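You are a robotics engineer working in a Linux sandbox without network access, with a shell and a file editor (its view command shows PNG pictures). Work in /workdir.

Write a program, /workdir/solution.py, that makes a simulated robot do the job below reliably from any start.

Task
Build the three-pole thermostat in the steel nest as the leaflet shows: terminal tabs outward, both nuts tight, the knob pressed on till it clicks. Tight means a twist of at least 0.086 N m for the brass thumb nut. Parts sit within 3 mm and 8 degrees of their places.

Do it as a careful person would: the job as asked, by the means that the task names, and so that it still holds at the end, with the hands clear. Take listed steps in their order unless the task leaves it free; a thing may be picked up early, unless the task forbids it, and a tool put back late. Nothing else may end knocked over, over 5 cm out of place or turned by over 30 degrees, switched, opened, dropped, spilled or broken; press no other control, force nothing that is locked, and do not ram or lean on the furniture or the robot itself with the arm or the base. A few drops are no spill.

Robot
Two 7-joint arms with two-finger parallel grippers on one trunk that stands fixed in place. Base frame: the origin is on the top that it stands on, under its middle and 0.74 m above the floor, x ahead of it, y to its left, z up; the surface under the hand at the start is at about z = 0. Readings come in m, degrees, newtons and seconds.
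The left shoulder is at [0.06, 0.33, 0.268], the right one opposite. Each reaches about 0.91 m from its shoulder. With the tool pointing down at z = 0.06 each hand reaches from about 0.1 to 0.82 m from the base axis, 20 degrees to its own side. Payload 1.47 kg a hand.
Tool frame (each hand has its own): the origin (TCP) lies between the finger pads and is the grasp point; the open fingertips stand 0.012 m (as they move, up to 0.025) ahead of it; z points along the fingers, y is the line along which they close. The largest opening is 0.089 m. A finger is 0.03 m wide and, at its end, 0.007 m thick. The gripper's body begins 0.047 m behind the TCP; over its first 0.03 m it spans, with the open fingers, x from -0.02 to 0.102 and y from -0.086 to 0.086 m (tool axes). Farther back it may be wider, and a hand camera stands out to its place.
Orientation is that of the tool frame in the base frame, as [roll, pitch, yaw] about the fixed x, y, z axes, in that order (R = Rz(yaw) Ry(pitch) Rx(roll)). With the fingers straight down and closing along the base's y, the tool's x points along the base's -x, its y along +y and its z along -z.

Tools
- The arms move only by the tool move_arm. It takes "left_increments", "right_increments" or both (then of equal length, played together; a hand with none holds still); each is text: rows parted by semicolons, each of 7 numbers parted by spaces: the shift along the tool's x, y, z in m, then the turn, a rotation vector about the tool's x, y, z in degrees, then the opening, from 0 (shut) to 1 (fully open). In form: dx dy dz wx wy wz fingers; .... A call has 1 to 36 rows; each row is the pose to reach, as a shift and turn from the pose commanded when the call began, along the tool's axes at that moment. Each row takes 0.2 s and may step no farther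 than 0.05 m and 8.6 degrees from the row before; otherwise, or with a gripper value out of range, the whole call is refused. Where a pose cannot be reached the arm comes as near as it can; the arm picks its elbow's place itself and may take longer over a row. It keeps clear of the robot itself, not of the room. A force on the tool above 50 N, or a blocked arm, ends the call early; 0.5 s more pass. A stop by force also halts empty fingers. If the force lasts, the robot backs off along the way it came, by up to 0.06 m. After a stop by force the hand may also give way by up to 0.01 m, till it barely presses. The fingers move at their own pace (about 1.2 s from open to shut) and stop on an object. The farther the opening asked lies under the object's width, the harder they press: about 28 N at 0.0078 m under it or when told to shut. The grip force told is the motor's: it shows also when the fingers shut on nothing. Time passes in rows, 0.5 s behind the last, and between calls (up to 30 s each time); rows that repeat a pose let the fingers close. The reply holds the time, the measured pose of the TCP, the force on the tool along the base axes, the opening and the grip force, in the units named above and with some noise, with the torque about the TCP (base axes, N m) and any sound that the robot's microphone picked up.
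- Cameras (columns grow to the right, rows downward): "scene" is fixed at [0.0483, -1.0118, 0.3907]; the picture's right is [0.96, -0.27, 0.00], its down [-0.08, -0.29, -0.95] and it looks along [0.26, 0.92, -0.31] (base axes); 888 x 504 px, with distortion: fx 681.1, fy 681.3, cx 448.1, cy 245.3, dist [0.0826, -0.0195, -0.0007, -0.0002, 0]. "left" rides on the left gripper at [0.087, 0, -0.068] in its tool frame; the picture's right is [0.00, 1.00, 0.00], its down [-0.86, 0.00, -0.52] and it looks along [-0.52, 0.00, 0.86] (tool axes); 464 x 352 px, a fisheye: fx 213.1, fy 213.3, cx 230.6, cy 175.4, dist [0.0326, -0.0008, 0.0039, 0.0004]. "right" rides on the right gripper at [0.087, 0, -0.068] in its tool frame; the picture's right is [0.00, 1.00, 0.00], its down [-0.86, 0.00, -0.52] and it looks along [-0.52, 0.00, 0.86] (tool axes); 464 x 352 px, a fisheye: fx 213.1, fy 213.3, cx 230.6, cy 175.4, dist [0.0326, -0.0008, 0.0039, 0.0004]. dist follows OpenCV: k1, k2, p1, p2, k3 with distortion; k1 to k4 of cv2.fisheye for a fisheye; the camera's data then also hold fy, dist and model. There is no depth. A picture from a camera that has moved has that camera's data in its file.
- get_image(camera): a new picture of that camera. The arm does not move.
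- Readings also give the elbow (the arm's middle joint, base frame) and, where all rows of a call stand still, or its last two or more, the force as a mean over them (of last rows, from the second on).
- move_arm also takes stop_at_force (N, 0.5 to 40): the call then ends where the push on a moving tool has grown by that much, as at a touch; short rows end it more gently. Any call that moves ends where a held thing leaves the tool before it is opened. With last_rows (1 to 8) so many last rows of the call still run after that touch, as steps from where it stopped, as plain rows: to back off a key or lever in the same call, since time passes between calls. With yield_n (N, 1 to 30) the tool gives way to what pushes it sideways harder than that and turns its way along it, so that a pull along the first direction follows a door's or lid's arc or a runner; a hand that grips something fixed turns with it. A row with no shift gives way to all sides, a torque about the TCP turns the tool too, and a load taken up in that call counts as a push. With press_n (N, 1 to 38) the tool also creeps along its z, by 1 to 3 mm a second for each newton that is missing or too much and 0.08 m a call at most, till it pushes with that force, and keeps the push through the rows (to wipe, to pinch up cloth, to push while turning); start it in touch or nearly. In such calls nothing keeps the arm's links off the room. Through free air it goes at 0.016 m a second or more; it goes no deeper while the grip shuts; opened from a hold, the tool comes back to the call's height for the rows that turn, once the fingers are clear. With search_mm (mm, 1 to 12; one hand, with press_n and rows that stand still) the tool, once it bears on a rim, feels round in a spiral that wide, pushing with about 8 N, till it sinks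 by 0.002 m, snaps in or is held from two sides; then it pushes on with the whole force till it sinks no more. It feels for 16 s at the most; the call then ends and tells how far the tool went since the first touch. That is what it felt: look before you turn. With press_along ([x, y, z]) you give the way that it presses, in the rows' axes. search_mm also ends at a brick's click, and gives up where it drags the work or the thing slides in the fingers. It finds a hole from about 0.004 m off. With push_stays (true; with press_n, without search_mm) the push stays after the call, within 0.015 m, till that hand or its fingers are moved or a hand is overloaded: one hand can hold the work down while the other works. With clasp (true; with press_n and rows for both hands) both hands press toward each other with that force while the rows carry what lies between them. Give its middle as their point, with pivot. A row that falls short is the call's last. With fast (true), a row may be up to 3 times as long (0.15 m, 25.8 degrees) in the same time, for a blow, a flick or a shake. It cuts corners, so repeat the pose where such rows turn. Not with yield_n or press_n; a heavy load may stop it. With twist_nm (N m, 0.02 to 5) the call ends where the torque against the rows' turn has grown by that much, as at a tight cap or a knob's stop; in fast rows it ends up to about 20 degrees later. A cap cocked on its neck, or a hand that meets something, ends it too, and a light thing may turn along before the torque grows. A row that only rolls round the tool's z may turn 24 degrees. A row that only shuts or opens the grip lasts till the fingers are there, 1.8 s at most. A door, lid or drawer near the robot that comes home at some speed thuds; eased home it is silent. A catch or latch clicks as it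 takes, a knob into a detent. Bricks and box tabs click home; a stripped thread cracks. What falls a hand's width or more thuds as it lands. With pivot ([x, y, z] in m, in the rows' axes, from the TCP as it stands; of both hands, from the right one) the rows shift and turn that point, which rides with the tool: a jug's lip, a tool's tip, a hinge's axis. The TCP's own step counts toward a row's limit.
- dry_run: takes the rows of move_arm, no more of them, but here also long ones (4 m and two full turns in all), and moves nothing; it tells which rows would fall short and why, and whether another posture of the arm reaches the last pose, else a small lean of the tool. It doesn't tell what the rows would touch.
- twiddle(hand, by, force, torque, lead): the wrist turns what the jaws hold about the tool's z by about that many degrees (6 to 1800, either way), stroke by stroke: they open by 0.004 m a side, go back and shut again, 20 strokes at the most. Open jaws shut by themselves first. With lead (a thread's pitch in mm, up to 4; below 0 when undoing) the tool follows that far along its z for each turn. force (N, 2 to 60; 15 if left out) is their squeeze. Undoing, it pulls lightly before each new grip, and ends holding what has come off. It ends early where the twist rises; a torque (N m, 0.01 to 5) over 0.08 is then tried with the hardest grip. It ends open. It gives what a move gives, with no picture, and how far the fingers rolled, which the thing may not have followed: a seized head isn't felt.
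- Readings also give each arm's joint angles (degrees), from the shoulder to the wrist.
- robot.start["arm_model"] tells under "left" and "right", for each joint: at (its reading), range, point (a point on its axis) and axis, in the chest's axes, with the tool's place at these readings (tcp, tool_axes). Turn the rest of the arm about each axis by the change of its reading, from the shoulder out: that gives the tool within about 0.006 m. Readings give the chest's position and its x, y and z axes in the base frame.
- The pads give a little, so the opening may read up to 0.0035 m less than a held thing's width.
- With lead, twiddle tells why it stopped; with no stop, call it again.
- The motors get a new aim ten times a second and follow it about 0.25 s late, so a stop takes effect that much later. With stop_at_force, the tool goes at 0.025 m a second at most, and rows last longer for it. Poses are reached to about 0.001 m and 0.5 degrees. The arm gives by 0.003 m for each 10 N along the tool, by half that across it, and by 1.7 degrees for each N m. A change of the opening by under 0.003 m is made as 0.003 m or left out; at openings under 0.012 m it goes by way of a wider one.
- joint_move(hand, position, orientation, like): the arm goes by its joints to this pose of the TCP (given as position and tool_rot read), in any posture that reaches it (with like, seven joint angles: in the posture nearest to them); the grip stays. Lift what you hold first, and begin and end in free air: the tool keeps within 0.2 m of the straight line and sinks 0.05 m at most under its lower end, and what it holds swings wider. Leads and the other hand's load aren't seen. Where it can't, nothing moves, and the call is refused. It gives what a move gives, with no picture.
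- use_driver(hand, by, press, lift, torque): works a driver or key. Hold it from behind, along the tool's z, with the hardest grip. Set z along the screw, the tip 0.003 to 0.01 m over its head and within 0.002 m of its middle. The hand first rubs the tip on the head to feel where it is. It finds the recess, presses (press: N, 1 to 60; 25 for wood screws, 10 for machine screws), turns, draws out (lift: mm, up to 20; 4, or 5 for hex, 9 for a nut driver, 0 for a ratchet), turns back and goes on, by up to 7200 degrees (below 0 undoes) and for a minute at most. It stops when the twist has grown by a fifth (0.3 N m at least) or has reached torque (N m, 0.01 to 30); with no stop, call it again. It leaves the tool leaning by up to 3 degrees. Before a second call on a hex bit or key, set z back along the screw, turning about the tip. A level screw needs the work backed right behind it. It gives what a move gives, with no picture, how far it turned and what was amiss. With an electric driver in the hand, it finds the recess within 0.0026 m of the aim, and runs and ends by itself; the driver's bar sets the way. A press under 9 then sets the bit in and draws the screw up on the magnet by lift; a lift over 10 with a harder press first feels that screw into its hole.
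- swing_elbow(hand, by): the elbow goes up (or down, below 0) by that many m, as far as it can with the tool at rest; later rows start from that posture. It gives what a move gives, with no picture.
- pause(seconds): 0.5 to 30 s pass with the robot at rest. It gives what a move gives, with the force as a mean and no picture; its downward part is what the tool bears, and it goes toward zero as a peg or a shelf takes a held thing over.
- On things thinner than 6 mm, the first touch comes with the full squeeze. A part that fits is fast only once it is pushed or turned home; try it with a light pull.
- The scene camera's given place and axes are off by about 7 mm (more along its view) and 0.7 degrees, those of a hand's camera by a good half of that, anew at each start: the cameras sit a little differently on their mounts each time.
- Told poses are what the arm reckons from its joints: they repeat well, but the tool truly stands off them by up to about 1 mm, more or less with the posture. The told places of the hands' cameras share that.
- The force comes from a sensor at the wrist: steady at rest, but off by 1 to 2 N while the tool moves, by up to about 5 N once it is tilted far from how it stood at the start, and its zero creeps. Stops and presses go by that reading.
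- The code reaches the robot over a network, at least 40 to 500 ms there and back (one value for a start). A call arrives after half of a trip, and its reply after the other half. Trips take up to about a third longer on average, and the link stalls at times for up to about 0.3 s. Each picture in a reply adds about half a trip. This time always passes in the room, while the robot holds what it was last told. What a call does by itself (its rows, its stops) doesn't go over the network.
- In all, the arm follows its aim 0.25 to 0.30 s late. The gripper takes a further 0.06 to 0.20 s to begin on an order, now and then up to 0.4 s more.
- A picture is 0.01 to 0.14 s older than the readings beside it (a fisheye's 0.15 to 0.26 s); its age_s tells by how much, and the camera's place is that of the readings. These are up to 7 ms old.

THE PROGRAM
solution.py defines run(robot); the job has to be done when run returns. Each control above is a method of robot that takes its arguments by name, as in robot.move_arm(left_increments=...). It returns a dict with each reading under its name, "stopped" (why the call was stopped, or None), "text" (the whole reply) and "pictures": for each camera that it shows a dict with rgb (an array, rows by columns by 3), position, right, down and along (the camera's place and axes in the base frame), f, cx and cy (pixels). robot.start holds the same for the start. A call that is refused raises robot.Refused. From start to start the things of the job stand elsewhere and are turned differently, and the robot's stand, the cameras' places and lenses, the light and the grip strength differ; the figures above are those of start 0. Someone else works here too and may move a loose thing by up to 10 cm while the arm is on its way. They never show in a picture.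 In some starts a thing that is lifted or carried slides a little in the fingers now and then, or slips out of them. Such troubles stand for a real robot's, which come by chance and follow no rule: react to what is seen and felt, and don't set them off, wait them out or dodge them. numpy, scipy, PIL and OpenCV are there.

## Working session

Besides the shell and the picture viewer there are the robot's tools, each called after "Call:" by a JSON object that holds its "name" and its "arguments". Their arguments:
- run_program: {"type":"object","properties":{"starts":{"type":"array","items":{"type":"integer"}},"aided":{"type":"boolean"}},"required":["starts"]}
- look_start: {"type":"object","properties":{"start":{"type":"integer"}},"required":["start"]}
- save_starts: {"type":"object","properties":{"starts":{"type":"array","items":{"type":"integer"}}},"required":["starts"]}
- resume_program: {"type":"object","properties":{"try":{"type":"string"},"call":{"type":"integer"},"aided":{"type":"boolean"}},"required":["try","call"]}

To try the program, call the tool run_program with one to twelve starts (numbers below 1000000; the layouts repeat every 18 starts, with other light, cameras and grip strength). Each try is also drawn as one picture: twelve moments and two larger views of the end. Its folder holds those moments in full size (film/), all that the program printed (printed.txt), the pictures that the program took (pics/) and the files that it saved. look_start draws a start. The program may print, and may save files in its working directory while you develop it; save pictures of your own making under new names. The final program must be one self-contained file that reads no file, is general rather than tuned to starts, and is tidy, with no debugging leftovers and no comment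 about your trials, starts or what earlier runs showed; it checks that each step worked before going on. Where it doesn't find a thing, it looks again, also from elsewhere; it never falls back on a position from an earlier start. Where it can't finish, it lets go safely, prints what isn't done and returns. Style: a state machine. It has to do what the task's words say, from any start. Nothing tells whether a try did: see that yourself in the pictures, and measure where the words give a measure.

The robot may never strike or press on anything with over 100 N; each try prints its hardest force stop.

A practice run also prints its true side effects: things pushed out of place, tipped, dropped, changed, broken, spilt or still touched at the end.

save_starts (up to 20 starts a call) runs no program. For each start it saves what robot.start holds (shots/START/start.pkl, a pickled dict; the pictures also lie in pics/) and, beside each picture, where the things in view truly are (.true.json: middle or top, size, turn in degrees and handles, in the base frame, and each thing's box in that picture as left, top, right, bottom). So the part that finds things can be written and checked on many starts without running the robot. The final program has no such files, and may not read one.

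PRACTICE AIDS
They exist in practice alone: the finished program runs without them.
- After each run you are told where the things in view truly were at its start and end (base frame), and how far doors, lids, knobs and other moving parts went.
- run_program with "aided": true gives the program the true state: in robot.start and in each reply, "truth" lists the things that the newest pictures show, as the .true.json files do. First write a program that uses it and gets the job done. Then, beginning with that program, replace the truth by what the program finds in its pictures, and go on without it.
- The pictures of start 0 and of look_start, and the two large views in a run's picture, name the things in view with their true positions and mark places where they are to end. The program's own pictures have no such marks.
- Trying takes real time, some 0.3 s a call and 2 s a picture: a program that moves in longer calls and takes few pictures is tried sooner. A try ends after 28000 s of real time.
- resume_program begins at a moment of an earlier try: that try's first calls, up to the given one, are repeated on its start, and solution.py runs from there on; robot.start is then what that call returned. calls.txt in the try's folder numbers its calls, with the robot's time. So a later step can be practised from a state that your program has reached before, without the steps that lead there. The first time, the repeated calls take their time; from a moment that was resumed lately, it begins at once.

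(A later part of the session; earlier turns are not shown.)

```bash
cd /workdir/dev; cat job.py
```

```text
from bench import *
from collections import Counter

MOST_TRIES = {"orient": 5, "search": 36, "approach": 20, "align": 14, "insert": 7, "check": 8, "tighten": 4, "click": 4,
              "inspect": 16, "recover": 12}
HOVER = 12.0
PECKING_RADII = (1.1, 1.8, 0.8, 2.4)
NUT_TORQUE, NUT_LEVEL, THREAD_PITCH, LEAST_RUN, LONGEST_RUN = 0.14, 5.5, 0.8, 1950, 3300
KNOB_PUSHES = (12, 21, 29, 36, 42, 47)


class Job:
    """The state machine: each state is a method that returns the next one."""

    def __init__(self, robot):
        self.link = Link(robot)
        self.arms = [Arm(self.link, name) for name in ("left", "right")]
        self.bench, self.todo, self.tries = Bench(self.arms), list(STEPS), Counter()
        self.overviews = [(arm, arm.view_of(arm.first_picture)) for arm in self.arms]
        self.uncalibrated, self.arm, self.plan = list(self.arms), self.arms[0], None
        self.hints, self.offset, self.seat, self.source = [], frame(), frame(), frame()
        self.mishaps, self.given_up = 0, False

    def run(self, state):
        while state:
            self.tries[state.__name__] += 1
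            if self.tries[state.__name__] > MOST_TRIES.get(state.__name__, np.inf):
                state = self.report if self.given_up else self.give_up
            log("==", state.__name__, self.todo[0].name if self.todo else "")  #dev
            DEV["state"] = state.__name__  #dev
            try:
                state = state()
            except Trouble as trouble:
                print(f"{state.__name__}: {trouble}")
                log("TROUBLE", trouble)  #dev
                state = self.recover

    @property
    def step(self):
        return self.todo[0]

    def park(self, arm):
        if not arm.parked:
            self.bench.space(arm, travelling=True).travel(arm.chain.forward(arm.rest), FULL_OPENING)
            arm.parked = True

    def bring(self, arm, goal, opening):
        """Clear the other arm away and take this one to the goal."""
        self.park(self.bench.other(arm))
        self.arm = arm
        self.bench.shunned.append((arm, goal))
        self.bench.space(arm, travelling=True).travel(goal, opening)
        self.bench.shunned.pop()

    def orient(self):
        """Find the nest and the leaflet, whose side tells which way round the thermostat is built."""
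        views = [view for _, view in self.overviews]
        nest = find_nest(views)
        layout = nest and find_leaflet(views, nest)
        if layout:
            self.bench.lay_out(*layout)
            return self.calibrate
        for arm in self.arms:
            turn = (35, -70, 105, -140, 0)[self.tries["orient"] - 1]
            arm.go(raised(arm.aim, max(0, 460 - arm.aim[2, 3])) @ frame(yaw=turn))
            self.overviews.append((arm, arm.look()))
        return self.orient

    def calibrate(self):
        """Measure a camera's mount from the fingers' outline against the bright nest."""
        bench, nest = self.bench, self.bench.nest
        arm = min(self.uncalibrated, key=lambda arm: np.linalg.norm(arm.pose[:3, 3] - nest.place))
        self.bring(arm, bench.over_nest(arm, 250), FULL_OPENING)
        view, mount = arm.look(), arm.mount
        if len(self.uncalibrated) == 2:
            nest.pose = fit([view], NEST.solids, nest.pose, (8, 8, 0.01, 0.01, 0.01, 3)).pose
            bench.take_in(arm, view)
        self.bring(arm, bench.over_nest(arm, 50), FULL_OPENING)
        close_view = arm.calibrate(nest.solids)
        views = [view for owner, view in self.overviews if owner is arm] + [view, close_view]
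        for view in views:
            view.pose = view.tool @ arm.mount
        found = fit(views[-2:], NEST.solids, nest.pose, (5, 5, 0.01, 0.01, 0.01, 2))
        log("nest", to_twist(inv(nest.pose) @ found.pose), found.quality)  #dev
        if found.quality < 0.5:
            arm.mount = mount
            raise Trouble("the nest is not where it was seen")
        nest.pose = found.pose
        if len(self.uncalibrated) == 2:
            bench.loose = []
        for view in views[:-1]:
            bench.take_in(arm, view)
        self.uncalibrated.remove(arm)
        return self.calibrate if self.uncalibrated else self.choose

    def choose(self):
        """Plan how to fetch the next part."""
        if self.given_up or not self.todo:
            return self.withdraw
        bench = self.bench
        log(show(bench.loose))  #dev
        if is_near(bench.nest.place, bench.suspects, NEST_RADIUS):
            return self.inspect
        crowding = [thing for thing in bench.parts if bench.from_nest(thing.place) < NEST_RADIUS
                    and (thing.fallen or thing.kind in (BRACKET, NUT, KNOB))]
        due = [thing for thing in bench.parts if thing.kind is self.step.kind]
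        self.plan = bench.plan(self.step, crowding) or bench.plan(self.step, due)
        return self.approach if self.plan else self.inspect if bench.suspects else self.search

    def search(self):
        """Look at the nearest stretch of the bench that has not been seen well."""
        bench = self.bench
        self.hints = self.hints or bench.expect(self.step.kind)
        spot, height = bench.next_spot(self.hints)
        viewpoint = bench.viewpoint(spot, height, 7.0 * self.tries["search"])
        log("search", spot, height, viewpoint is not None)  #dev
        if viewpoint:
            self.bring(*viewpoint, FULL_OPENING)
            view = self.arm.look()
            bench.take_in(self.arm, view)
            bench.add_suspects(self.arm, view, self.step.kind)
            bench.suspects.sort(key=lambda place: -min(np.linalg.norm(place - hint) for hint in self.hints))
            log("suspects", np.round(bench.suspects).tolist())  #dev
        return self.choose

    def inspect(self):
        """Look at a doubtful place from three sides, to learn what is there and how it lies."""
        bench, spot, views = self.bench, self.bench.suspects.pop(), []
        while len(views) < 3 and (viewpoint := bench.close_up(spot, [view.eye for view in views])):
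            self.bring(*viewpoint, FULL_OPENING)
            views.append(self.arm.look())
            bench.take_in(self.arm, views[-1])
        bench.study(spot, self.step.kind, views)
        return self.choose

    def doubt(self, thing):
        """Have the place of a thing inspected next."""
        self.bench.suspects.append(np.array([*thing.middle[:2], max(0, thing.cloud[:, 2].min())]))
        return self.inspect

    def approach(self):
        """Hover over the part and look at it from near by."""
        plan, arm, bench = self.plan, self.plan.arm, self.bench
        tool = plan.thing.pose @ plan.hold
        rise = max(plan.thing.cloud[:, 2].max() + 25, 52) - lowest(placed(hand_volume(plan.opening), tool))
        log("plan", arm.name, show([plan.thing]), plan.grip and plan.grip[1:], plan.opening, "cost", plan.cost, plan.turn, to_twist(plan.goal), "leans", *[np.degrees(np.arctan2(T[2, 0], -T[2, 2])).round() for T in (tool, plan.goal @ plan.hold)])  #dev
        self.bring(arm, drawn_back(tool, rise), plan.opening)
        if plan.thing.fallen:
            self.source = plan.goal
            if not bench.still_lies(plan.thing, arm.look()):
                return self.doubt(plan.thing)
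            return self.grasp if plan.grip else self.drag
        thing = bench.take_in(arm, arm.look(), plan.thing)
        log("shown", show([thing] if thing else []), thing and getattr(thing, "info", None))  #dev
        if not thing:
            self.hints = [plan.thing.place, *(self.hints or bench.expect(self.step.kind))]
            bench.forget(plan.thing.place, 130)
            return self.doubt(plan.thing) if is_near(plan.thing.place, [place for _, place in bench.upsets], 25) else self.choose
        if not bench.is_clear(thing):
            return self.doubt(thing)
        self.plan, self.source = bench.plan(self.step, [thing]), thing.pose
        if not self.plan:
            return self.choose
        distance, angle = apart(thing.pose @ self.plan.hold, tool)
        if self.plan.arm is not arm or distance > 12 or angle > 20:
            return self.approach
        return self.grasp if self.plan.grip else self.drag

    def miss(self, kind, place):
        """Note that a part has gone astray near this place."""
        self.bench.upset(kind, place * (1, 1, 0))
        self.hints = []

    def drag(self):
        """Draw a part out of a place that is too cramped to grip it there."""
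        plan, arm = self.plan, self.arm
        arm.feel(raised(plan.thing.pose @ plan.hold, -3), 3, step=3)
        arm.follow(line(arm.aim, frame(plan.goal[:3, 3] - plan.thing.place) @ arm.aim, 2.5), press_n=3)
        arm.aim = arm.pose
        arm.go(raised(arm.aim, 50))
        self.bench.take_away(plan.thing)
        self.miss(plan.thing.kind, plan.thing.place)
        return self.doubt(Thing(plan.thing.kind, plan.goal))

    def grasp(self):
        plan, arm = self.plan, self.arm
        tool = plan.thing.pose @ plan.hold
        arm.opening = plan.opening
        arm.go(drawn_back(tool, max(0, (arm.aim - tool)[2, 3])))
        arm.go(drawn_back(tool, max(4, plan.thing.cloud[:, 2].max() + 4 - lowest(placed(hand_volume(plan.opening), tool)))))
        blocked = arm.feel(tool, 9, step=3) and apart(arm.pose, tool)[0] > 2.5
        if not blocked:
            arm.grip(0)
        log("width", arm.width, "tool off", to_twist(inv(tool) @ arm.pose))  #dev
        if blocked or abs(arm.width - plan.grip.width + 0.5) > 2.5:
            self.bench.shunned.append((arm, tool))
            self.bench.take_away(plan.thing)
            self.miss(plan.thing.kind, plan.thing.place)
            raise Trouble(f"the fingers did not get hold of the {plan.thing.kind.name}")
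        aside = (inv(arm.pose) @ plan.thing.pose - inv(plan.hold))[:3, 3] * (1, 0, 1)
        arm.load = Thing(plan.thing.kind, frame(aside) @ inv(plan.hold))
        self.bench.take_away(plan.thing)
        self.mishaps = 0
        return self.carry

    def locate_load(self, view):
        arm = self.arm
        held = find_load(view, arm.load, arm.width, solids_of(self.bench.assembly + self.bench.loose))
        log("held", to_twist(inv(view.tool) @ held.pose @ inv(arm.load.pose)), held.quality, held.count)  #dev
        if held.quality > 0.35:
            arm.load.pose = inv(view.tool) @ held.pose

    def carry(self):
        arm, plan = self.arm, self.plan
        self.bring(arm, raised(plan.goal @ inv(arm.load.pose), 50 if plan.turn is None else self.step.entry + HOVER), 0)
        self.make_sure_of_load()
        return self.set_down if plan.turn is None else self.align

    def make_sure_of_load(self):
        if self.arm.width < self.plan.grip.width - 4:
            raise Trouble(f"the {self.arm.load.kind.name} has left the fingers")

    def locate_seat(self, view, part_pose):
        base = self.bench.fitted(self.step.base)[0]
        self.offset = self.bench.register(view, base, placed(self.step.kind.solids, part_pose))
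        self.seat = self.offset @ base.pose @ self.step.seat @ frame(yaw=self.plan.turn)

    def align(self):
        """See how the part sits in the fingers and where its seat is, and bring the one over the other."""
        arm, step = self.arm, self.step
        view = arm.look()
        self.make_sure_of_load()
        self.locate_load(view)
        self.locate_seat(view, view.tool @ arm.load.pose)
        error = to_twist(inv(self.seat) @ view.tool @ arm.load.pose)
        log("correction", error)  #dev
        if np.linalg.norm(error[:2]) < 2.5 and np.linalg.norm(error[3:]) < 2:
            return self.insert
        arm.go(raised(self.seat @ inv(arm.load.pose), step.entry + HOVER))
        return self.align

    def height_of_load(self):
        return (inv(self.seat) @ self.arm.pose @ self.arm.load.pose)[2, 3]

    def touch(self, aside):
        """Lift the part a little and lower it, shifted aside, till it bears; returns its height over the seat."""
        arm, height = self.arm, self.height_of_load()
        tool, lift = self.seat @ inv(arm.load.pose) @ frame(aside), np.clip(self.step.entry + HOVER - height, 0, 5)
        arm.move([raised(arm.aim, lift), raised(tool, height + lift)])
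        lifted = self.height_of_load() - height  #dev
        arm.feel(raised(tool, -10), 6)
        first = self.height_of_load()  #dev
        height = (inv(self.seat) @ arm.press(8) @ arm.load.pose)[2, 3]
        log("touch", aside[:2], "lift %.1f: %.1f %.1f %.1f" % (lifted, first, height, self.height_of_load()), "off", (inv(self.seat) @ arm.pose @ arm.load.pose)[:2, 3], "F", arm.force)  #dev
        self.make_sure_of_load()
        return height

    def insert(self):
        """Lower the part into its seat; while it lands on the rim, try again a little to each side."""
        arm, step, attempt = self.arm, self.step, self.tries["insert"] - 1
        self.link.sounds.clear()
        if step.kind in (TERMINAL, BRIDGE, NUT):
            slide = self.touch(3 * (-1) ** attempt * Y) - step.entry
            arm.load.pose = frame(slide * Z) @ arm.load.pose
        ring = rot(Z, np.array([0, 120, 240, 60, 180, 300]) + 30 * attempt) @ X * PECKING_RADII[attempt % 4]
        for aside in (np.zeros(3), *ring):
            if self.touch(aside) < step.short + min(3.0, (step.entry - step.short) / 2):
                return self.tighten if step.kind is NUT else self.release
        arm.go(raised(arm.aim, step.entry + HOVER - self.height_of_load()))
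        if attempt == 2:
            return self.put_aside
        return self.align

    def turn_nut(self, way, **options):
        """Twiddle one way till something stops it; returns what that was and how far the fingers rolled.
        Each run begins at a level where the fingers clear the bracket and still reach a nut that is right down."""
        arm, grip, stopped, rolled = self.arm, self.step.grip, None, 0.0
        level = self.bench.seat(self.step)[2, 3] + NUT_LEVEL + fingertip(grip.width)
        while not stopped and rolled < LONGEST_RUN:
            arm.grip(grip.width + self.step.release)
            arm.aim = arm.pose
            arm.go(raised(arm.aim, level - arm.aim[2, 3]))
            log("level", arm.pose[2, 3] - level)  #dev
            stopped = arm.use("twiddle", by=1800 * way, lead=THREAD_PITCH * way, **options)
            rolled += max(abs(self.link.latest.get("fingers rolled", 0)), 100)
        arm.opening = arm.width
        log("rolled", rolled)  #dev
        return stopped or "", rolled

    def tighten(self):
        """Run the nut down its thread till the wrist feels the torque; undo one that binds or does not take."""
        arm, plan = self.arm, self.plan
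        arm.load = None
        stopped, rolled = self.turn_nut(1, torque=NUT_TORQUE)
        if "torque" in stopped and rolled > LEAST_RUN:
            return self.release
        if "come off" not in self.turn_nut(-1)[0]:
            return self.tighten
        arm.grip(0)
        if arm.feel(raised(arm.aim, HOVER + 2), 4):
            return self.tighten
        arm.load = Thing(NUT, inv(plan.hold))
        self.plan = plan._replace(turn=plan.turn + yaw_of(inv(self.seat) @ arm.pose @ arm.load.pose))
        return self.turn_over if "torque" not in stopped and self.bench.is_upset(self.source[:3, 3]) else self.align

    def turn_over(self):
        """A nut that has fallen and does not take lies on its other face, which looks the same."""
        self.arm.load.pose, self.source = self.arm.load.pose @ OTHER_FACE, self.source @ OTHER_FACE
        self.plan = self.plan._replace(goal=self.plan.goal @ OTHER_FACE, hold=inv(self.arm.load.pose))
        return self.put_aside

    def release(self):
        arm, step = self.arm, self.step
        arm.grip(self.plan.grip.width + step.release)
        arm.load = None
        arm.go(raised(arm.aim, step.kind.height - self.plan.grip.tip + 12))
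        return self.click if step.kind is KNOB else self.check

    def click(self):
        """Press on the knob with shut fingers, harder and harder, till it snaps home."""
        arm = self.arm
        top = self.seat @ self.plan.hold
        top[:3, 3] = apply(self.seat, (0, 0, KNOB.height + fingertip(0)))
        arm.opening = 0
        arm.go(raised(top, 12))
        arm.grip(0)
        zero = arm.force
        arm.feel(raised(top, -6), 4)
        for push in KNOB_PUSHES:
            force = arm.force - zero
            shift = frame((force[0] / 3.5, force[1] / 3.5, (force[2] - push - 3 * self.tries["click"] + 3) / 2.6))
            if self.link.heard("snap") or arm.follow(line(arm.aim, shift @ arm.aim, 1.5) + [shift @ arm.aim] * 2):
                break
            log("push", push, arm.force - zero, (arm.pose - top)[:3, 3])  #dev
        arm.go(raised(arm.aim, 45))
        arm.opening = 60
        arm.go(raised(top, 18))
        return self.check if self.link.heard("snap") else self.click

    def check(self):
        """See that the part sits in its seat; in doubt look again from elsewhere, then take it up anew."""
        arm, step, bench = self.arm, self.step, self.bench
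        view = arm.look()
        self.locate_seat(view, self.seat)
        others = placed(solids_of(bench.assembly), self.offset)
        found = max((fit([view], step.kind.solids, raised(self.seat, height), (0.4, 0.4, 2, 1, 1, 2), others,
                         reaches=(5, 3, 2, 2)) for height in (0, 3, 6)), key=lambda found: found.quality)
        log("seated", to_twist(inv(self.seat) @ found.pose), found.quality, found.count)  #dev
        if found.quality > 0.45 and abs((inv(self.seat) @ found.pose)[2, 3]) < min(3.2, 0.55 * step.entry):
            return self.go_on
        log("NOT SEATED")  #dev
        if self.tries["check"] % 2 or step.kind in (NUT, KNOB):
            arm.go(raised(arm.aim, 15))
            arm.go(arm.aim @ frame(yaw=-35 * np.sign(arm.joints[6])))
            return self.check
        if found.quality < 0.45:
            self.miss(step.kind, self.seat[:3, 3])
            raise Trouble(f"the {step.kind.name} is not in its seat")
        self.plan = self.plan._replace(thing=Thing(step.kind, found.pose), opening=self.plan.grip.width + step.release)
        return self.grasp

    def go_on(self):
        """Count the part to the assembly and turn to the next step."""
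        step, bench = self.todo.pop(0), self.bench
        bench.assembly.append(Thing(step.kind, bench.seat(step)))
        bench.shunned.clear()
        bench.suspects.clear()
        self.tries.clear()
        self.hints = []
        return self.choose

    def put_aside(self):
        """Change the plan so that the held part goes to a free place, or else back to where it was taken."""
        self.bench.shunned.append((self.arm, self.plan.goal @ self.plan.hold))
        goal = next(self.bench.free_places(self.plan, self.source[:3, :3]), self.source)
        self.plan = self.plan._replace(goal=goal, turn=None)
        return self.carry

    def set_down(self):
        """Put the part on a free place, to be taken anew."""
        arm, plan = self.arm, self.plan
        tool = plan.goal @ inv(arm.load.pose)
        arm.feel(raised(tool, HOVER + 3), 6, step=5)
        arm.feel(raised(tool, -5), 5)
        if (arm.pose - tool)[2, 3] > 9 and self.mishaps < 5:
            raise Trouble(f"the place for the {arm.load.kind.name} is not free")
        arm.grip(plan.opening)
        thing, arm.load = Thing(arm.load.kind, plan.goal), None
        thing.fallen = thing.kind.settled([thing.pose])[0] > 6
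        if not thing.fallen:
            thing.pose = frame(thing.place * (1, 1, 0) + Z * thing.cloud[:, 2].min(), yaw_of(thing.pose))
        if plan.thing.fallen or thing.fallen:
            self.miss(thing.kind, thing.place)
        self.bench.loose.append(thing)
        return self.doubt(thing) if thing.fallen else self.choose

    def recover(self):
        """With a part in the fingers try again, then put it aside, then put it down; else let go and survey."""
        arm = self.arm
        if arm.load and arm.width > self.plan.grip.width - 4:
            self.mishaps += 1
            arm.grip(0)
            if self.mishaps < 5:
                arm.go(raised(arm.aim, max(0, 110 - arm.aim[2, 3])))
                return self.carry if self.mishaps == 1 else self.put_aside
            held = arm.aim @ arm.load.pose
            self.plan = self.plan._replace(goal=arm.load.kind.resting(held[:3, 3] * (1, 1, 0), held[:3, :3]))
            return self.set_down
        if arm.load:
            self.miss(arm.load.kind, arm.pose[:3, 3])
            self.bench.shunned.clear()
            arm.load = None
        arm.grip(arm.width + 5)
        arm.go(raised(arm.aim, max(10, 150 - arm.aim[2, 3])))
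        arm.grip(FULL_OPENING)
        if self.given_up or not self.todo:
            return self.withdraw
        if self.uncalibrated:
            return self.calibrate if self.bench.assembly else self.orient
        return self.survey

    def survey(self):
        """Look at what has happened. The capsule only lies in its seat, so a falling part may have knocked it out."""
        bench, view = self.bench, self.arm.look()
        over_nest = bench.from_nest(view.tool[:3, 3]) < NEST_RADIUS
        if over_nest and bench.assembly[-1].kind is CAPSULE and not bench.stays_seated(view):
            self.miss(CAPSULE, bench.assembly.pop().place)
            self.todo.insert(0, step_for(CAPSULE))
        bench.take_in(self.arm, view)
        bench.add_suspects(self.arm, view, self.step.kind)
        log("suspects", np.round(bench.suspects).tolist())  #dev
        return self.choose

    def give_up(self):
        self.given_up, self.mishaps = True, 1
        self.tries = Counter(recover=6)
        return self.recover

    def withdraw(self):
        if self.bench.assembly:
            self.park(self.arm)
        return self.report

    def report(self):
        print("Not done: " + ", ".join(step.name for step in self.todo) if self.todo else "The thermostat is built.")


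def run(robot):
    DEV["file"] = open("log.txt", "w")  #dev
    job = Job(robot)
    DEV["job"] = job  #dev
    job.run(job.orient)
```

```bash
cd /workdir/dev; cat bench.py
```

```text
from steps import *
from itertools import islice
from scipy.spatial import KDTree

CLEAR, UPSET_RADIUS, NEST_RADIUS, DRAG = 0.85, 200.0, 85.0, 28.0

Plan = namedtuple("Plan", "cost arm thing grip hold opening goal turn")
Plan.__doc__ = """How a thing is taken ('hold' is the tool's pose in its frame) and the pose that it is brought to.
'turn' is its yaw in its seat, or None if the goal is a place on the mat. Without a grip the thing is dragged."""


def is_near(places, others, distance):
    """Whether the place, or each of the places, lies within the distance of any of the others."""
    offsets = places[..., None, :2] - np.reshape(others, (-1, 3))[:, :2]
    return np.any(np.linalg.norm(offsets, axis=-1) < distance, axis=-1)


def reach_of(view):
    return min(500.0, 2.0 * view.eye[2])


def leaflet_probes():
    """The leaflet's lower margin and the mat before it and beside its corners."""
    slope, x = np.array([0, np.cos(np.radians(55)), np.sin(np.radians(55))]), np.linspace(-1, 1, 24)
    groups = [(np.outer(200 * x, X) + 9 * slope, MATERIALS.index("paper"), 1), (np.outer(200 * x, X) - 9 * Y, MAT, 1)]
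    for side in SIDES:
        groups += [(np.outer(201 * side + 3 * x, X) + np.outer(12 + 6 * x, slope), MATERIALS.index("paper"), 0.4),
                   (np.outer(221 * side + 4 * x, X) + np.outer(-1 + 0 * x, Y), MAT, 0.4)]
    return Probes(groups)


def find_nest(views):
    found = []
    for view in views:
        scan = Scan(view, [])
        found += [scan.examine(NEST, pose, []) for pose in scan.candidates(NEST, [], 800)]
    return max((thing for thing in found if thing.score > SURE), key=lambda thing: thing.score, default=None)


def find_leaflet(views, nest):
    """The nest's pose with its y toward the leaflet, and the leaflet's pose; None if that is not seen."""
    probes, scans, best = leaflet_probes(), [Scan(view, []) for view in views], (0.7, None)
    places = np.array(list(product(np.arange(-180, 181, 6), np.arange(140, 301, 5), [0])), float)
    for half_turn, yaw in product((0, 180), (-5, -2.5, 0, 2.5, 5)):
        turned = nest.pose @ frame(yaw=half_turn)
        points = apply(turned, places[:, None] + probes.points @ rot(Z, yaw).T)
        likeness, seen = np.stack([scan.read(points, probes.material) for scan in scans], axis=1)
        scores = probes.score((likeness * seen).sum(0) / np.maximum(seen.sum(0), 1), seen.any(0))
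        if scores.max() > best[0]:
            best = scores.max(), (turned, turned @ frame(places[np.argmax(scores)], yaw))
    log("leaflet", best[0], best[1] and to_twist(inv(best[1][0]) @ best[1][1]))  #dev
    return best[1]


def find_load(view, load, width, others):
    """Where the held thing is; it may have slid down in the fingers."""
    about, slack = view.tool @ frame((0, 0, fingertip(width) - 3)), (0.3, 0.3, 2, 0.2, 0.7, 0.5)
    fits = {slide: fit([view], load.kind.solids, raised(view.tool @ load.pose, -slide), slack, others, about, (6, 4, 3, 2, 2))
            for slide in (0, 4, 8)}
    return fits[max(fits, key=lambda slide: fits[slide].quality - 0.02 * slide)]


class Bench:
    """What is known of the bench: the furniture, the assembly so far and the loose things."""

    def __init__(self, arms):
        self.arms, self.assembly, self.loose = arms, [], []
        self.furniture, self.furniture_cloud = [], np.zeros((0, 3))
        self.furnish(mast_model())
        self.spots, self.seen_from = np.zeros((0, 3)), np.zeros(0)
        self.shunned, self.upsets, self.suspects, self.inspected = [], [], [], []

    def furnish(self, solids):
        self.furniture += solids
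        self.furniture_cloud = surface(self.furniture, 18.0)

    def lay_out(self, nest_pose, leaflet_pose):
        """Take in where the nest and the furniture stand, and list the spots where a part might lie."""
        self.assembly = [Thing(NEST, nest_pose)]
        self.furnish(placed(leaflet_model(), leaflet_pose) + placed(board_model(), nest_pose))
        spots = apply(nest_pose, list(product(np.arange(-600, 601, 40), np.arange(-400, 401, 40), [8])))
        reach = np.min([np.linalg.norm((spots - arm.chain.shoulder)[:, :2], axis=1) for arm in self.arms], axis=0)
        free = gaps(self.fixed_solids, spots, 30) > 14
        self.spots = spots[free & (reach < 880) & (spots[:, 0] > -30)]
        self.seen_from = np.full(len(self.spots), np.inf)
        for arm in self.arms:
            arm.rest, arm.parked = self.resting_posture(arm), False

    def resting_posture(self, arm):
        """A posture in which the arm waits, drawn in and away from the nest."""
        shoulder, options = arm.chain.shoulder, []
        space = Space(arm, self.nest.cloud, self.furniture_cloud, self.other(arm).chain.shoulder[None])
        for outward, turn, height in product(range(-30, 51, 10), (0, 90, -90), (300, 370)):
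            bearing = outward * np.sign(shoulder[1])
            tool = pointing_down(shoulder * (1, 1, 0) + 280 * rot(Z, bearing) @ X + height * Z, bearing + turn)
            cost, joints = space.cost(tool, FULL_OPENING, 0)
            x, y, _ = apply(inv(self.nest.pose), tool[:3, 3])
            cost += abs(turn) / 30 + height / 20 - outward / 3 + max(0, 400 - np.hypot(x, y)) / 3
            options.append((cost if y < 340 else np.inf, joints))
        cost, joints = min(options, key=lambda option: option[0])
        return joints if np.isfinite(cost) else arm.joints

    @property
    def nest(self):
        return self.assembly[0]

    @property
    def fixed_solids(self):
        return self.furniture + solids_of(self.assembly) + [solid for arm in self.arms for solid in arm.column]

    @property
    def trays(self):
        return [thing for thing in self.loose if thing.kind in TRAYS]

    @property
    def parts(self):
        return [thing for thing in self.loose if thing.kind in PARTS]

    @property
    def wanted(self):
        return [kind for kind in PARTS if len(self.fitted(kind)) < kind.count]

    def fitted(self, kind):
        return [thing for thing in self.assembly if thing.kind is kind]

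    def other(self, arm):
        return self.arms[1 - self.arms.index(arm)]

    def space(self, arm, without=(), travelling=False):
        """The room for an arm to work in while the other rests, or to travel in now, clear above the assembly."""
        clouds, other = [thing.cloud for thing in self.assembly + self.loose if thing not in without], self.other(arm)
        if travelling:
            top = max(thing.cloud[:, 2].max() for thing in self.assembly)
            clouds.append(surface(placed([box("unknown", span(110), span(110), (0, top))], self.nest.pose), 9.0))
        limbs = surface(other.solids(other.joints if travelling else other.rest), 25.0)
        return Space(arm, np.concatenate(clouds), self.furniture_cloud, limbs, 8.0 * travelling)

    def seat(self, step):
        """Where the step's part is to sit, also if what takes it is still to come."""
        bases = self.fitted(step.base)
        return (bases[0].pose if bases else self.seat(step_for(step.base))) @ step.seat

    def from_nest(self, places):
        return np.linalg.norm((places - self.nest.place)[..., :2], axis=-1)

    def take_away(self, taken):
        """Strike a thing off the list, and whatever else was thought to lie in its place."""
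        self.loose = self.trays + [thing for thing in self.parts if gaps(taken.solids, thing.cloud, 5).min() > 0]

    def forget(self, place, radius):
        """Count the spots round a place as not yet seen."""
        self.seen_from[is_near(self.spots, [place], radius)] = np.inf

    def upset(self, kind, place):
        """Note that a part may have fallen near this place."""
        self.upsets.append((kind, place))
        self.inspected = [other for other in self.inspected if not is_near(other, [place], UPSET_RADIUS)]

    def is_upset(self, places):
        return is_near(places, [place for _, place in self.upsets], UPSET_RADIUS)

    def is_clear(self, thing):
        """Whether a part has been seen well enough to be sure how it lies."""
        return thing.score > CLEAR or thing.fallen or not self.is_upset(thing.place) or is_near(thing.place, self.inspected, 6)

    def expect(self, kind):
        """The places where a missing part is likeliest; the spots round them count as not yet seen."""
        upsets = [place for other, place in self.upsets if other is kind]
        homes = [tray.place for tray in self.trays if tray.kind.solids[0].material == kind.home]
        for place in upsets + homes:
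            self.forget(place, UPSET_RADIUS if upsets else 90)
        return upsets + homes or [self.nest.place]

    def in_the_way(self, arm, view):
        other = self.other(arm)
        return other.solids(other.joints) + (placed(arm.load.solids, view.tool) if arm.load else [])

    def take_in(self, arm, view, expected=None):
        """Bring the list of loose things up to date with a view; returns the expected one as it shows there."""
        self.loose = [thing for thing in self.loose if thing is not expected]
        fallen = [thing for thing in self.loose if thing.fallen]
        scan, reach = Scan(view, self.fixed_solids + self.in_the_way(arm, view) + solids_of(fallen)), reach_of(view)
        seen = np.all([scan.shows(self.spots + 22 * offset, reach) for offset in (X, Y, -X, -Y)], axis=0)
        self.seen_from[seen] = np.minimum(self.seen_from, np.linalg.norm(self.spots - view.eye, axis=1))[seen]
        self.merge(scan, TRAYS, [], reach)
        scan.cover([solid for tray in self.trays for solid in tray.solids[1:]])
        self.loose = self.trays + [thing for thing in self.parts if thing.kind in self.wanted]
        found = self.merge(scan, self.wanted, self.trays, reach)
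        return expected and self.find_again(scan, expected, found)

    def find_again(self, scan, expected, found):
        for thing in found:
            if np.linalg.norm(thing.place - expected.place) < 0.5 * expected.kind.radius + 10:
                return thing if thing.kind is expected.kind else None
        thing = scan.examine(expected.kind, expected.pose, self.trays)
        log("second look", show([thing]), thing.info)  #dev
        if thing.score < 0.8 * SURE:
            return None
        self.loose.append(thing)
        return thing

    def add_suspects(self, arm, view, kind):
        """List whatever looks like a fallen part of this kind and is not known as something else."""
        known = [thing for thing in self.parts if self.is_clear(thing)]
        scan = Scan(view, self.furniture + self.in_the_way(arm, view) + solids_of(known))
        for place in scan.patches(kind, self.trays + self.assembly, reach_of(view)):
            listed = self.inspected + self.suspects + [thing.middle for thing in known]
            if self.is_upset(place) and not is_near(place, listed, 0.5 * kind.radius + 5):
                self.suspects.append(place)

    def study(self, spot, kind, views):
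        """Replace what was thought to lie at the spot by what the views show there: this kind or one like it."""
        replaced = [thing for thing in self.parts if is_near(thing.middle, [spot], 6 if self.is_clear(thing) else 14)]
        self.loose = [thing for thing in self.loose if thing not in replaced]
        others, supports = solids_of(self.parts), self.trays + self.assembly
        kinds = [other for other in self.wanted if other.solids[0].material == kind.solids[0].material]
        thing = views and find_anyhow([Scan(view, others) for view in views], kinds, spot, supports, others + solids_of(supports))
        log("studied", spot, len(views), thing and (show([thing]), tilt_of(thing.pose).round(), thing.middle))  #dev
        if not thing or thing.score < 0.55 or gaps(solids_of(self.assembly), thing.middle[None], 5)[0] < 1:
            self.inspected.append(spot)
            self.loose += [thing for thing in replaced if thing.score > 0.75 and not thing.fallen]
            return
        if thing.kind is NUT and any(old.fallen and old.pose[:3, 2] @ thing.pose[:3, 2] < 0 for old in replaced):
            thing.pose = thing.pose @ OTHER_FACE
        floor = floor_under(thing.place[None], self.trays)[0][0]
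        thing.fallen, thing.pixel = tilt_of(thing.pose) > 7 or thing.place[2] > floor + 3, 0.7
        if not thing.fallen:
            thing.pose = frame((*thing.middle[:2], floor), yaw_of(thing.pose))
        self.take_away(thing)
        self.loose.append(thing)
        self.inspected.append(thing.place)

    def stays_seated(self, view):
        """Whether the view shows the part fitted last in its seat."""
        last = self.assembly[-1]
        return fit([view], last.kind.solids, last.pose, (2, 2, 1, 1, 1, 2), solids_of(self.assembly[:-1])).quality > 0.3

    def still_lies(self, thing, view):
        """Whether the view shows the fallen thing in its place, which is then corrected."""
        others = solids_of([other for other in self.loose + self.assembly if other is not thing])
        found = fit([view], thing.kind.solids, thing.pose, (1, 1, 0.01, 0.01, 0.01, 1), others, reaches=(4, 3, 2, 2))
        log("lies", to_twist(inv(frame(thing.place)) @ found.pose @ inv(thing.pose) @ frame(thing.place)), found.quality, found.count)  #dev
        thing.pose = found.pose
        return found.quality > 0.45 or found.count < 8

    def merge(self, scan, kinds, trays, reach):
        """Drop the things that the scan belies and add those that it shows anew or more finely."""
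        old = {thing: scan.colour(thing, trays) for thing in self.loose if thing.kind in kinds and not thing.fallen}
        belied = [thing for thing, colour in old.items() if colour < 0.33 and scan.shows(thing.cloud, reach).mean() > 0.7]
        self.loose = [thing for thing in self.loose if thing not in belied]
        found = scan.things(kinds, trays, reach, belied)
        for new in found:
            rivals = [thing for thing in self.loose if thing in old and (thing.kind is new.kind and new.kind in TRAYS or
                      gaps(thing.solids, new.cloud, 5).min() < 1)]
            if all(new.score > thing.score * (new.pixel / thing.pixel) ** 0.5 - 0.12 or old[thing] < 0.45 for thing in rivals):
                self.loose = [thing for thing in self.loose if thing not in rivals] + [new]
        return [thing for thing in found if thing in self.loose]

    def register(self, view, base, others):
        """How far off the assembly stands in this view; the base part's own play is taken up as well."""
        solids = solids_of(self.assembly)
        whole = fit([view], solids, frame(), (2, 2, 0.5, 0.15, 0.15, 1), others, frame(base.place))
        if whole.quality < 0.4:
            raise Trouble("the assembly does not look as it should")
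        rest = placed(solids_of([thing for thing in self.assembly if thing is not base]), whole.pose) + others
        part = fit([view], base.kind.solids, whole.pose @ base.pose, (0.3, 0.3, 0.1, 0.02, 0.02, 0.3), rest, reaches=(3, 2, 2))
        log("register", to_twist(inv(frame(base.place)) @ whole.pose @ frame(base.place)), whole.quality, whole.count, "base", to_twist(inv(whole.pose @ base.pose) @ part.pose), part.quality, part.count)  #dev
        if base is not self.nest:
            base.pose = inv(whole.pose) @ part.pose
        return whole.pose

    def next_spot(self, hints):
        """The spot nearest to the hints that has not been seen well, and a height to look at it from."""
        if not np.any(self.seen_from > 320):
            self.forget(self.nest.place, np.inf)
        closely = self.is_upset(self.spots) | np.all(self.seen_from <= 470)
        unseen = self.seen_from > np.where(closely, 320, 470)
        distance = np.min([np.linalg.norm(self.spots - hint, axis=1) for hint in hints], axis=0)
        nearest = np.argmin(np.where(unseen, distance, np.inf))
        self.seen_from[is_near(self.spots, [self.spots[nearest]], 60)] = 320
        return self.spots[nearest], 160 if closely[nearest] else 250

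    def over_nest(self, arm, height):
        """A pose over the empty nest, with the fingers closing along its length if they can."""
        space, options = self.space(arm), []
        for yaw in range(0, 360, 15):
            tool = self.nest.pose @ pointing_down(10 * rot(Z, yaw) @ X + height * Z, yaw)
            cost, joints = space.cost(tool, FULL_OPENING, 0)
            if np.isfinite(cost) and not self.is_shunned(arm, tool):
                options.append((cost + self.effort(arm, tool, joints) + abs(wrap(yaw - 90, 180)), tool))
        if not options:
            raise Trouble(f"the {arm.name} hand does not reach the nest")
        return min(options, key=lambda option: option[0])[1]

    def is_shunned(self, arm, tool):
        """Whether the arm has already failed at this pose."""
        return any(arm is other and np.linalg.norm((tool - pose)[:2, 3]) < 25 and apart(tool, pose)[1] < 12
                   for other, pose in self.shunned)

    def effort(self, arm, tool, joints):
        """The cost of getting an arm from where it is to a posture."""
        change = np.linalg.norm(tool[:2, 3] - arm.pose[:2, 3]) / 30 + apart(tool, arm.pose)[1] / 12
        crossing = max(0, -tool[1, 3] * np.sign(arm.chain.shoulder[1]) - 120) / 8
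        return min(change, 15) + abs(joints[6] - arm.joints[6]) / 30 + crossing + 15 * arm.parked

    def viewpoint(self, spot, height, turn=0.0):
        """An arm and a pose from which it sees the spot well, or None."""
        for leans in ((0,), (25, -20), (45,)):
            options = []
            for arm in self.arms:
                space = self.space(arm)
                for yaw, lean in product(np.arange(0, 360, 30.0) + turn, leans):
                    tool = pointing_down(spot, yaw, lean) @ frame((0, 0, -height))
                    cost, joints = space.cost(tool, FULL_OPENING, 0)
                    if np.isfinite(cost) and not self.is_shunned(arm, tool):
                        options.append((cost + self.effort(arm, tool, joints), arm, tool))
            if options:
                return min(options, key=lambda option: option[0])[1:]
        return None

    def close_up(self, spot, eyes):
        """An arm and a pose from which it sees the spot from near by and from another side than the eyes, or None."""
        options = []
        for arm in self.arms:
            space = self.space(arm)
            for yaw, lean, distance in product(range(0, 360, 20), (-20, 0), (65, 120)):
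                tool = pointing_down(spot + 5 * Z, yaw, lean) @ frame((0, 0, -distance))
                cost, joints = space.cost(tool, FULL_OPENING, 0)
                turn = min([120] + [abs(wrap(yaw - np.degrees(np.arctan2(*(eye - spot)[1::-1])))) for eye in eyes])
                if np.isfinite(cost) and turn > 30 and not self.is_shunned(arm, tool):
                    options.append((cost + 2 * self.effort(arm, tool, joints) + lean + distance - turn, arm, tool))
        return min(options, key=lambda option: option[0])[1:] if options else None

    def picks(self, thing, grips, leans):
        """All ways to take the thing, as plans that lack their goal."""
        for arm in self.arms:
            space = self.space(arm, without=[thing])
            for grip, lean in product(grips, leans):
                for yaw, (slack, extra) in product(grip.yaws, ((14, 0), (7, 15))):
                    hold, opening = tool_for(grip, yaw, lean), min(grip.width + slack, FULL_OPENING)
                    tool = thing.pose @ hold
                    if self.is_shunned(arm, tool) or lean and gaps(placed(hand_volume(opening), hold), thing.kind.cloud, 5).min() < 0.3:
                        continue
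                    cost, joints = space.cost(tool, opening, max(60, thing.kind.height + 25 - grip.tip))
                    if np.isfinite(cost):
                        cost += extra + abs(lean) + self.effort(arm, tool, joints)
                        yield Plan(cost, arm, thing, grip, hold, opening, None, None), joints, space

    def plan(self, step, things):
        """The best plan for one of the things: to its seat if that can be done, else to a handier place."""
        things = sorted(things, key=lambda thing: -thing.score)
        standing, fallen = ([thing for thing in things if thing.fallen == flag] for flag in (False, True))
        for plans in ((self.plan_to_seat(step, thing) for thing in standing if thing.kind is step.kind),
                      (self.plan_to_shift(step if thing.kind is step.kind else step_for(thing.kind), thing) for thing in standing[:3]),
                      map(self.plan_to_right, fallen), map(self.plan_to_drag, things[:3])):
            plans = [plan for plan in plans if plan]
            if plans:
                return min(plans, key=lambda plan: plan.cost - 60 * plan.thing.score)
        return None

    def plan_to_seat(self, step, thing):
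        """The easiest way to take the thing and seat it in the same grip, or None."""
        seat, plans = self.seat(step), []
        for turn in range(0, 360, step.kind.period or 90):
            grip = step.grip._replace(shift=step.grip.shift * np.cos(np.radians(turn)))
            for plan, joints, space in self.picks(thing, [grip], (0,)):
                yaw = turn if step.kind.period else turn + yaw_of(pointing_down(Z, 0) @ inv(plan.hold))
                goal = seat @ frame(yaw=yaw)
                cost, end = space.cost(raised(goal @ plan.hold, step.short + 1), grip.width + step.release, 80)
                if np.isfinite(cost) and not self.is_shunned(plan.arm, goal @ plan.hold):
                    cost += plan.cost + abs(end[6] - joints[6]) / 12 + 20 * (turn % 180 > 0)
                    plans.append(plan._replace(cost=cost, goal=goal, turn=yaw))
        return min(plans, key=lambda plan: plan.cost, default=None)

    def plan_to_shift(self, step, thing):
        """The easiest way to take the thing anyhow and put it where it can be taken properly, or None."""
        for leans in ((0,), (15, -15, 30, -30), (45, -42)):
            picks = [plan for plan, _, _ in self.picks(thing, [step.grip], leans)]
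            picks += [plan._replace(cost=plan.cost + 25) for plan, _, _ in self.picks(thing, SPARE_GRIPS[thing.kind], leans)]
            for plan in sorted(picks, key=lambda plan: plan.cost)[:4]:
                for goal in islice(self.free_places(plan, thing.pose[:3, :3]), 8):
                    loose, self.loose = self.loose, [other for other in self.loose if other is not thing]
                    onward, self.loose = self.plan_to_seat(step, Thing(thing.kind, goal)), loose
                    if onward:
                        return plan._replace(goal=goal)
        return None

    def plan_to_right(self, thing):
        """The easiest way to take a fallen thing and put it on the bare mat, upright if that can be done; or None."""
        spaces = [self.space(arm, without=[thing]) for arm in self.arms]
        floor = floor_under(thing.place[None], self.trays)[0][0]
        for slack in (9, 4):
            options = []
            for (cost, tool, width, rotation), space in product(pinches(thing, spaces[0].things, floor, slack), spaces):
                awkward, joints = space.cost(tool, width + slack, 50)
                if np.isfinite(awkward) and not self.is_shunned(space.arm, tool):
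                    cost += awkward / 2 + self.effort(space.arm, tool, joints)
                    grip, hold = Grip(ALL_ROUND, width, 0), inv(thing.pose) @ tool
                    options.append((Plan(cost, space.arm, thing, grip, hold, width + slack, None, None), rotation))
            for plan, rotation in sorted(options, key=lambda option: option[0].cost)[:20]:
                for goal in self.free_places(plan, rotation):
                    return plan._replace(goal=goal)
        return None

    def plan_to_drag(self, thing):
        """The easiest way to put the shut fingertips on the thing and draw it toward more room, or None."""
        heights, points = thing.cloud[:, 2], self.space(self.arms[0], without=[thing]).things
        top, tree = thing.cloud[heights > heights.max() - 1].mean(0), KDTree(points[points[:, 2] > heights.min() + 3, :2])
        ways = DRAG * rot(Z, np.arange(0, 360, 30.0)) @ X
        way, plans = ways[np.argmax(np.min([tree.query((top + k * ways)[:, :2])[0] / k for k in (0.5, 1)], axis=0))], []
        for arm in self.arms:
            space = self.space(arm, without=[thing] + [other for other in self.parts if other.fallen])
            for yaw, shift in product(range(0, 360, 15), (0, 12, -12, 17, -17)):
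                tool = pointing_down(top - Z, yaw) @ frame((shift, 0, -fingertip(0)))
                cost, joints = space.cost(tool, 0, 50)
                if np.isfinite(cost) and not self.is_shunned(arm, tool):
                    cost += space.cost(frame(way) @ tool, 0, 50)[0] + self.effort(arm, tool, joints) + abs(shift)
                    plans.append(Plan(cost, arm, thing, None, inv(thing.pose) @ tool, 0, frame(way) @ thing.pose, None))
        return min((plan for plan in plans if np.isfinite(plan.cost)), key=lambda plan: plan.cost, default=None)

    def free_places(self, plan, rotation):
        """Poses on the bare mat, the handiest first, in which the plan's grip can put its thing down."""
        kind, space = plan.thing.kind, self.space(plan.arm, without=[plan.thing])
        spots = self.spots[np.isfinite(self.seen_from)] * (1, 1, 0)
        obstacles = np.concatenate([space.things, surface(self.fixed_solids, 18.0)])
        room = KDTree(obstacles[obstacles[:, 2] < 250, :2]).query(spots[:, :2])[0] - kind.radius
        room[self.from_nest(spots) < 110 + kind.radius] = 0
        costs = np.linalg.norm(spots - plan.thing.place, axis=1) + self.from_nest(spots)
        costs += 3 * abs(np.linalg.norm((spots - plan.arm.chain.shoulder)[:, :2], axis=1) - 450) - 8 * np.minimum(room, 60)
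        for spot in spots[np.argsort(np.where(room > 25, costs, np.inf))[:min(8, np.sum(room > 25))]]:
            goals = [kind.resting(spot, rot(Z, turn) @ rotation) for turn in range(-135, 181, 45)]
            options = [(space.cost(goal @ plan.hold, plan.opening, 70)[0] + apart(goal, plan.thing.pose)[1] / 10, goal) for goal in goals]
            yield from (goal for cost, goal in sorted(options, key=lambda option: option[0])
                        if cost < 75 and not self.is_shunned(plan.arm, goal @ plan.hold))
```

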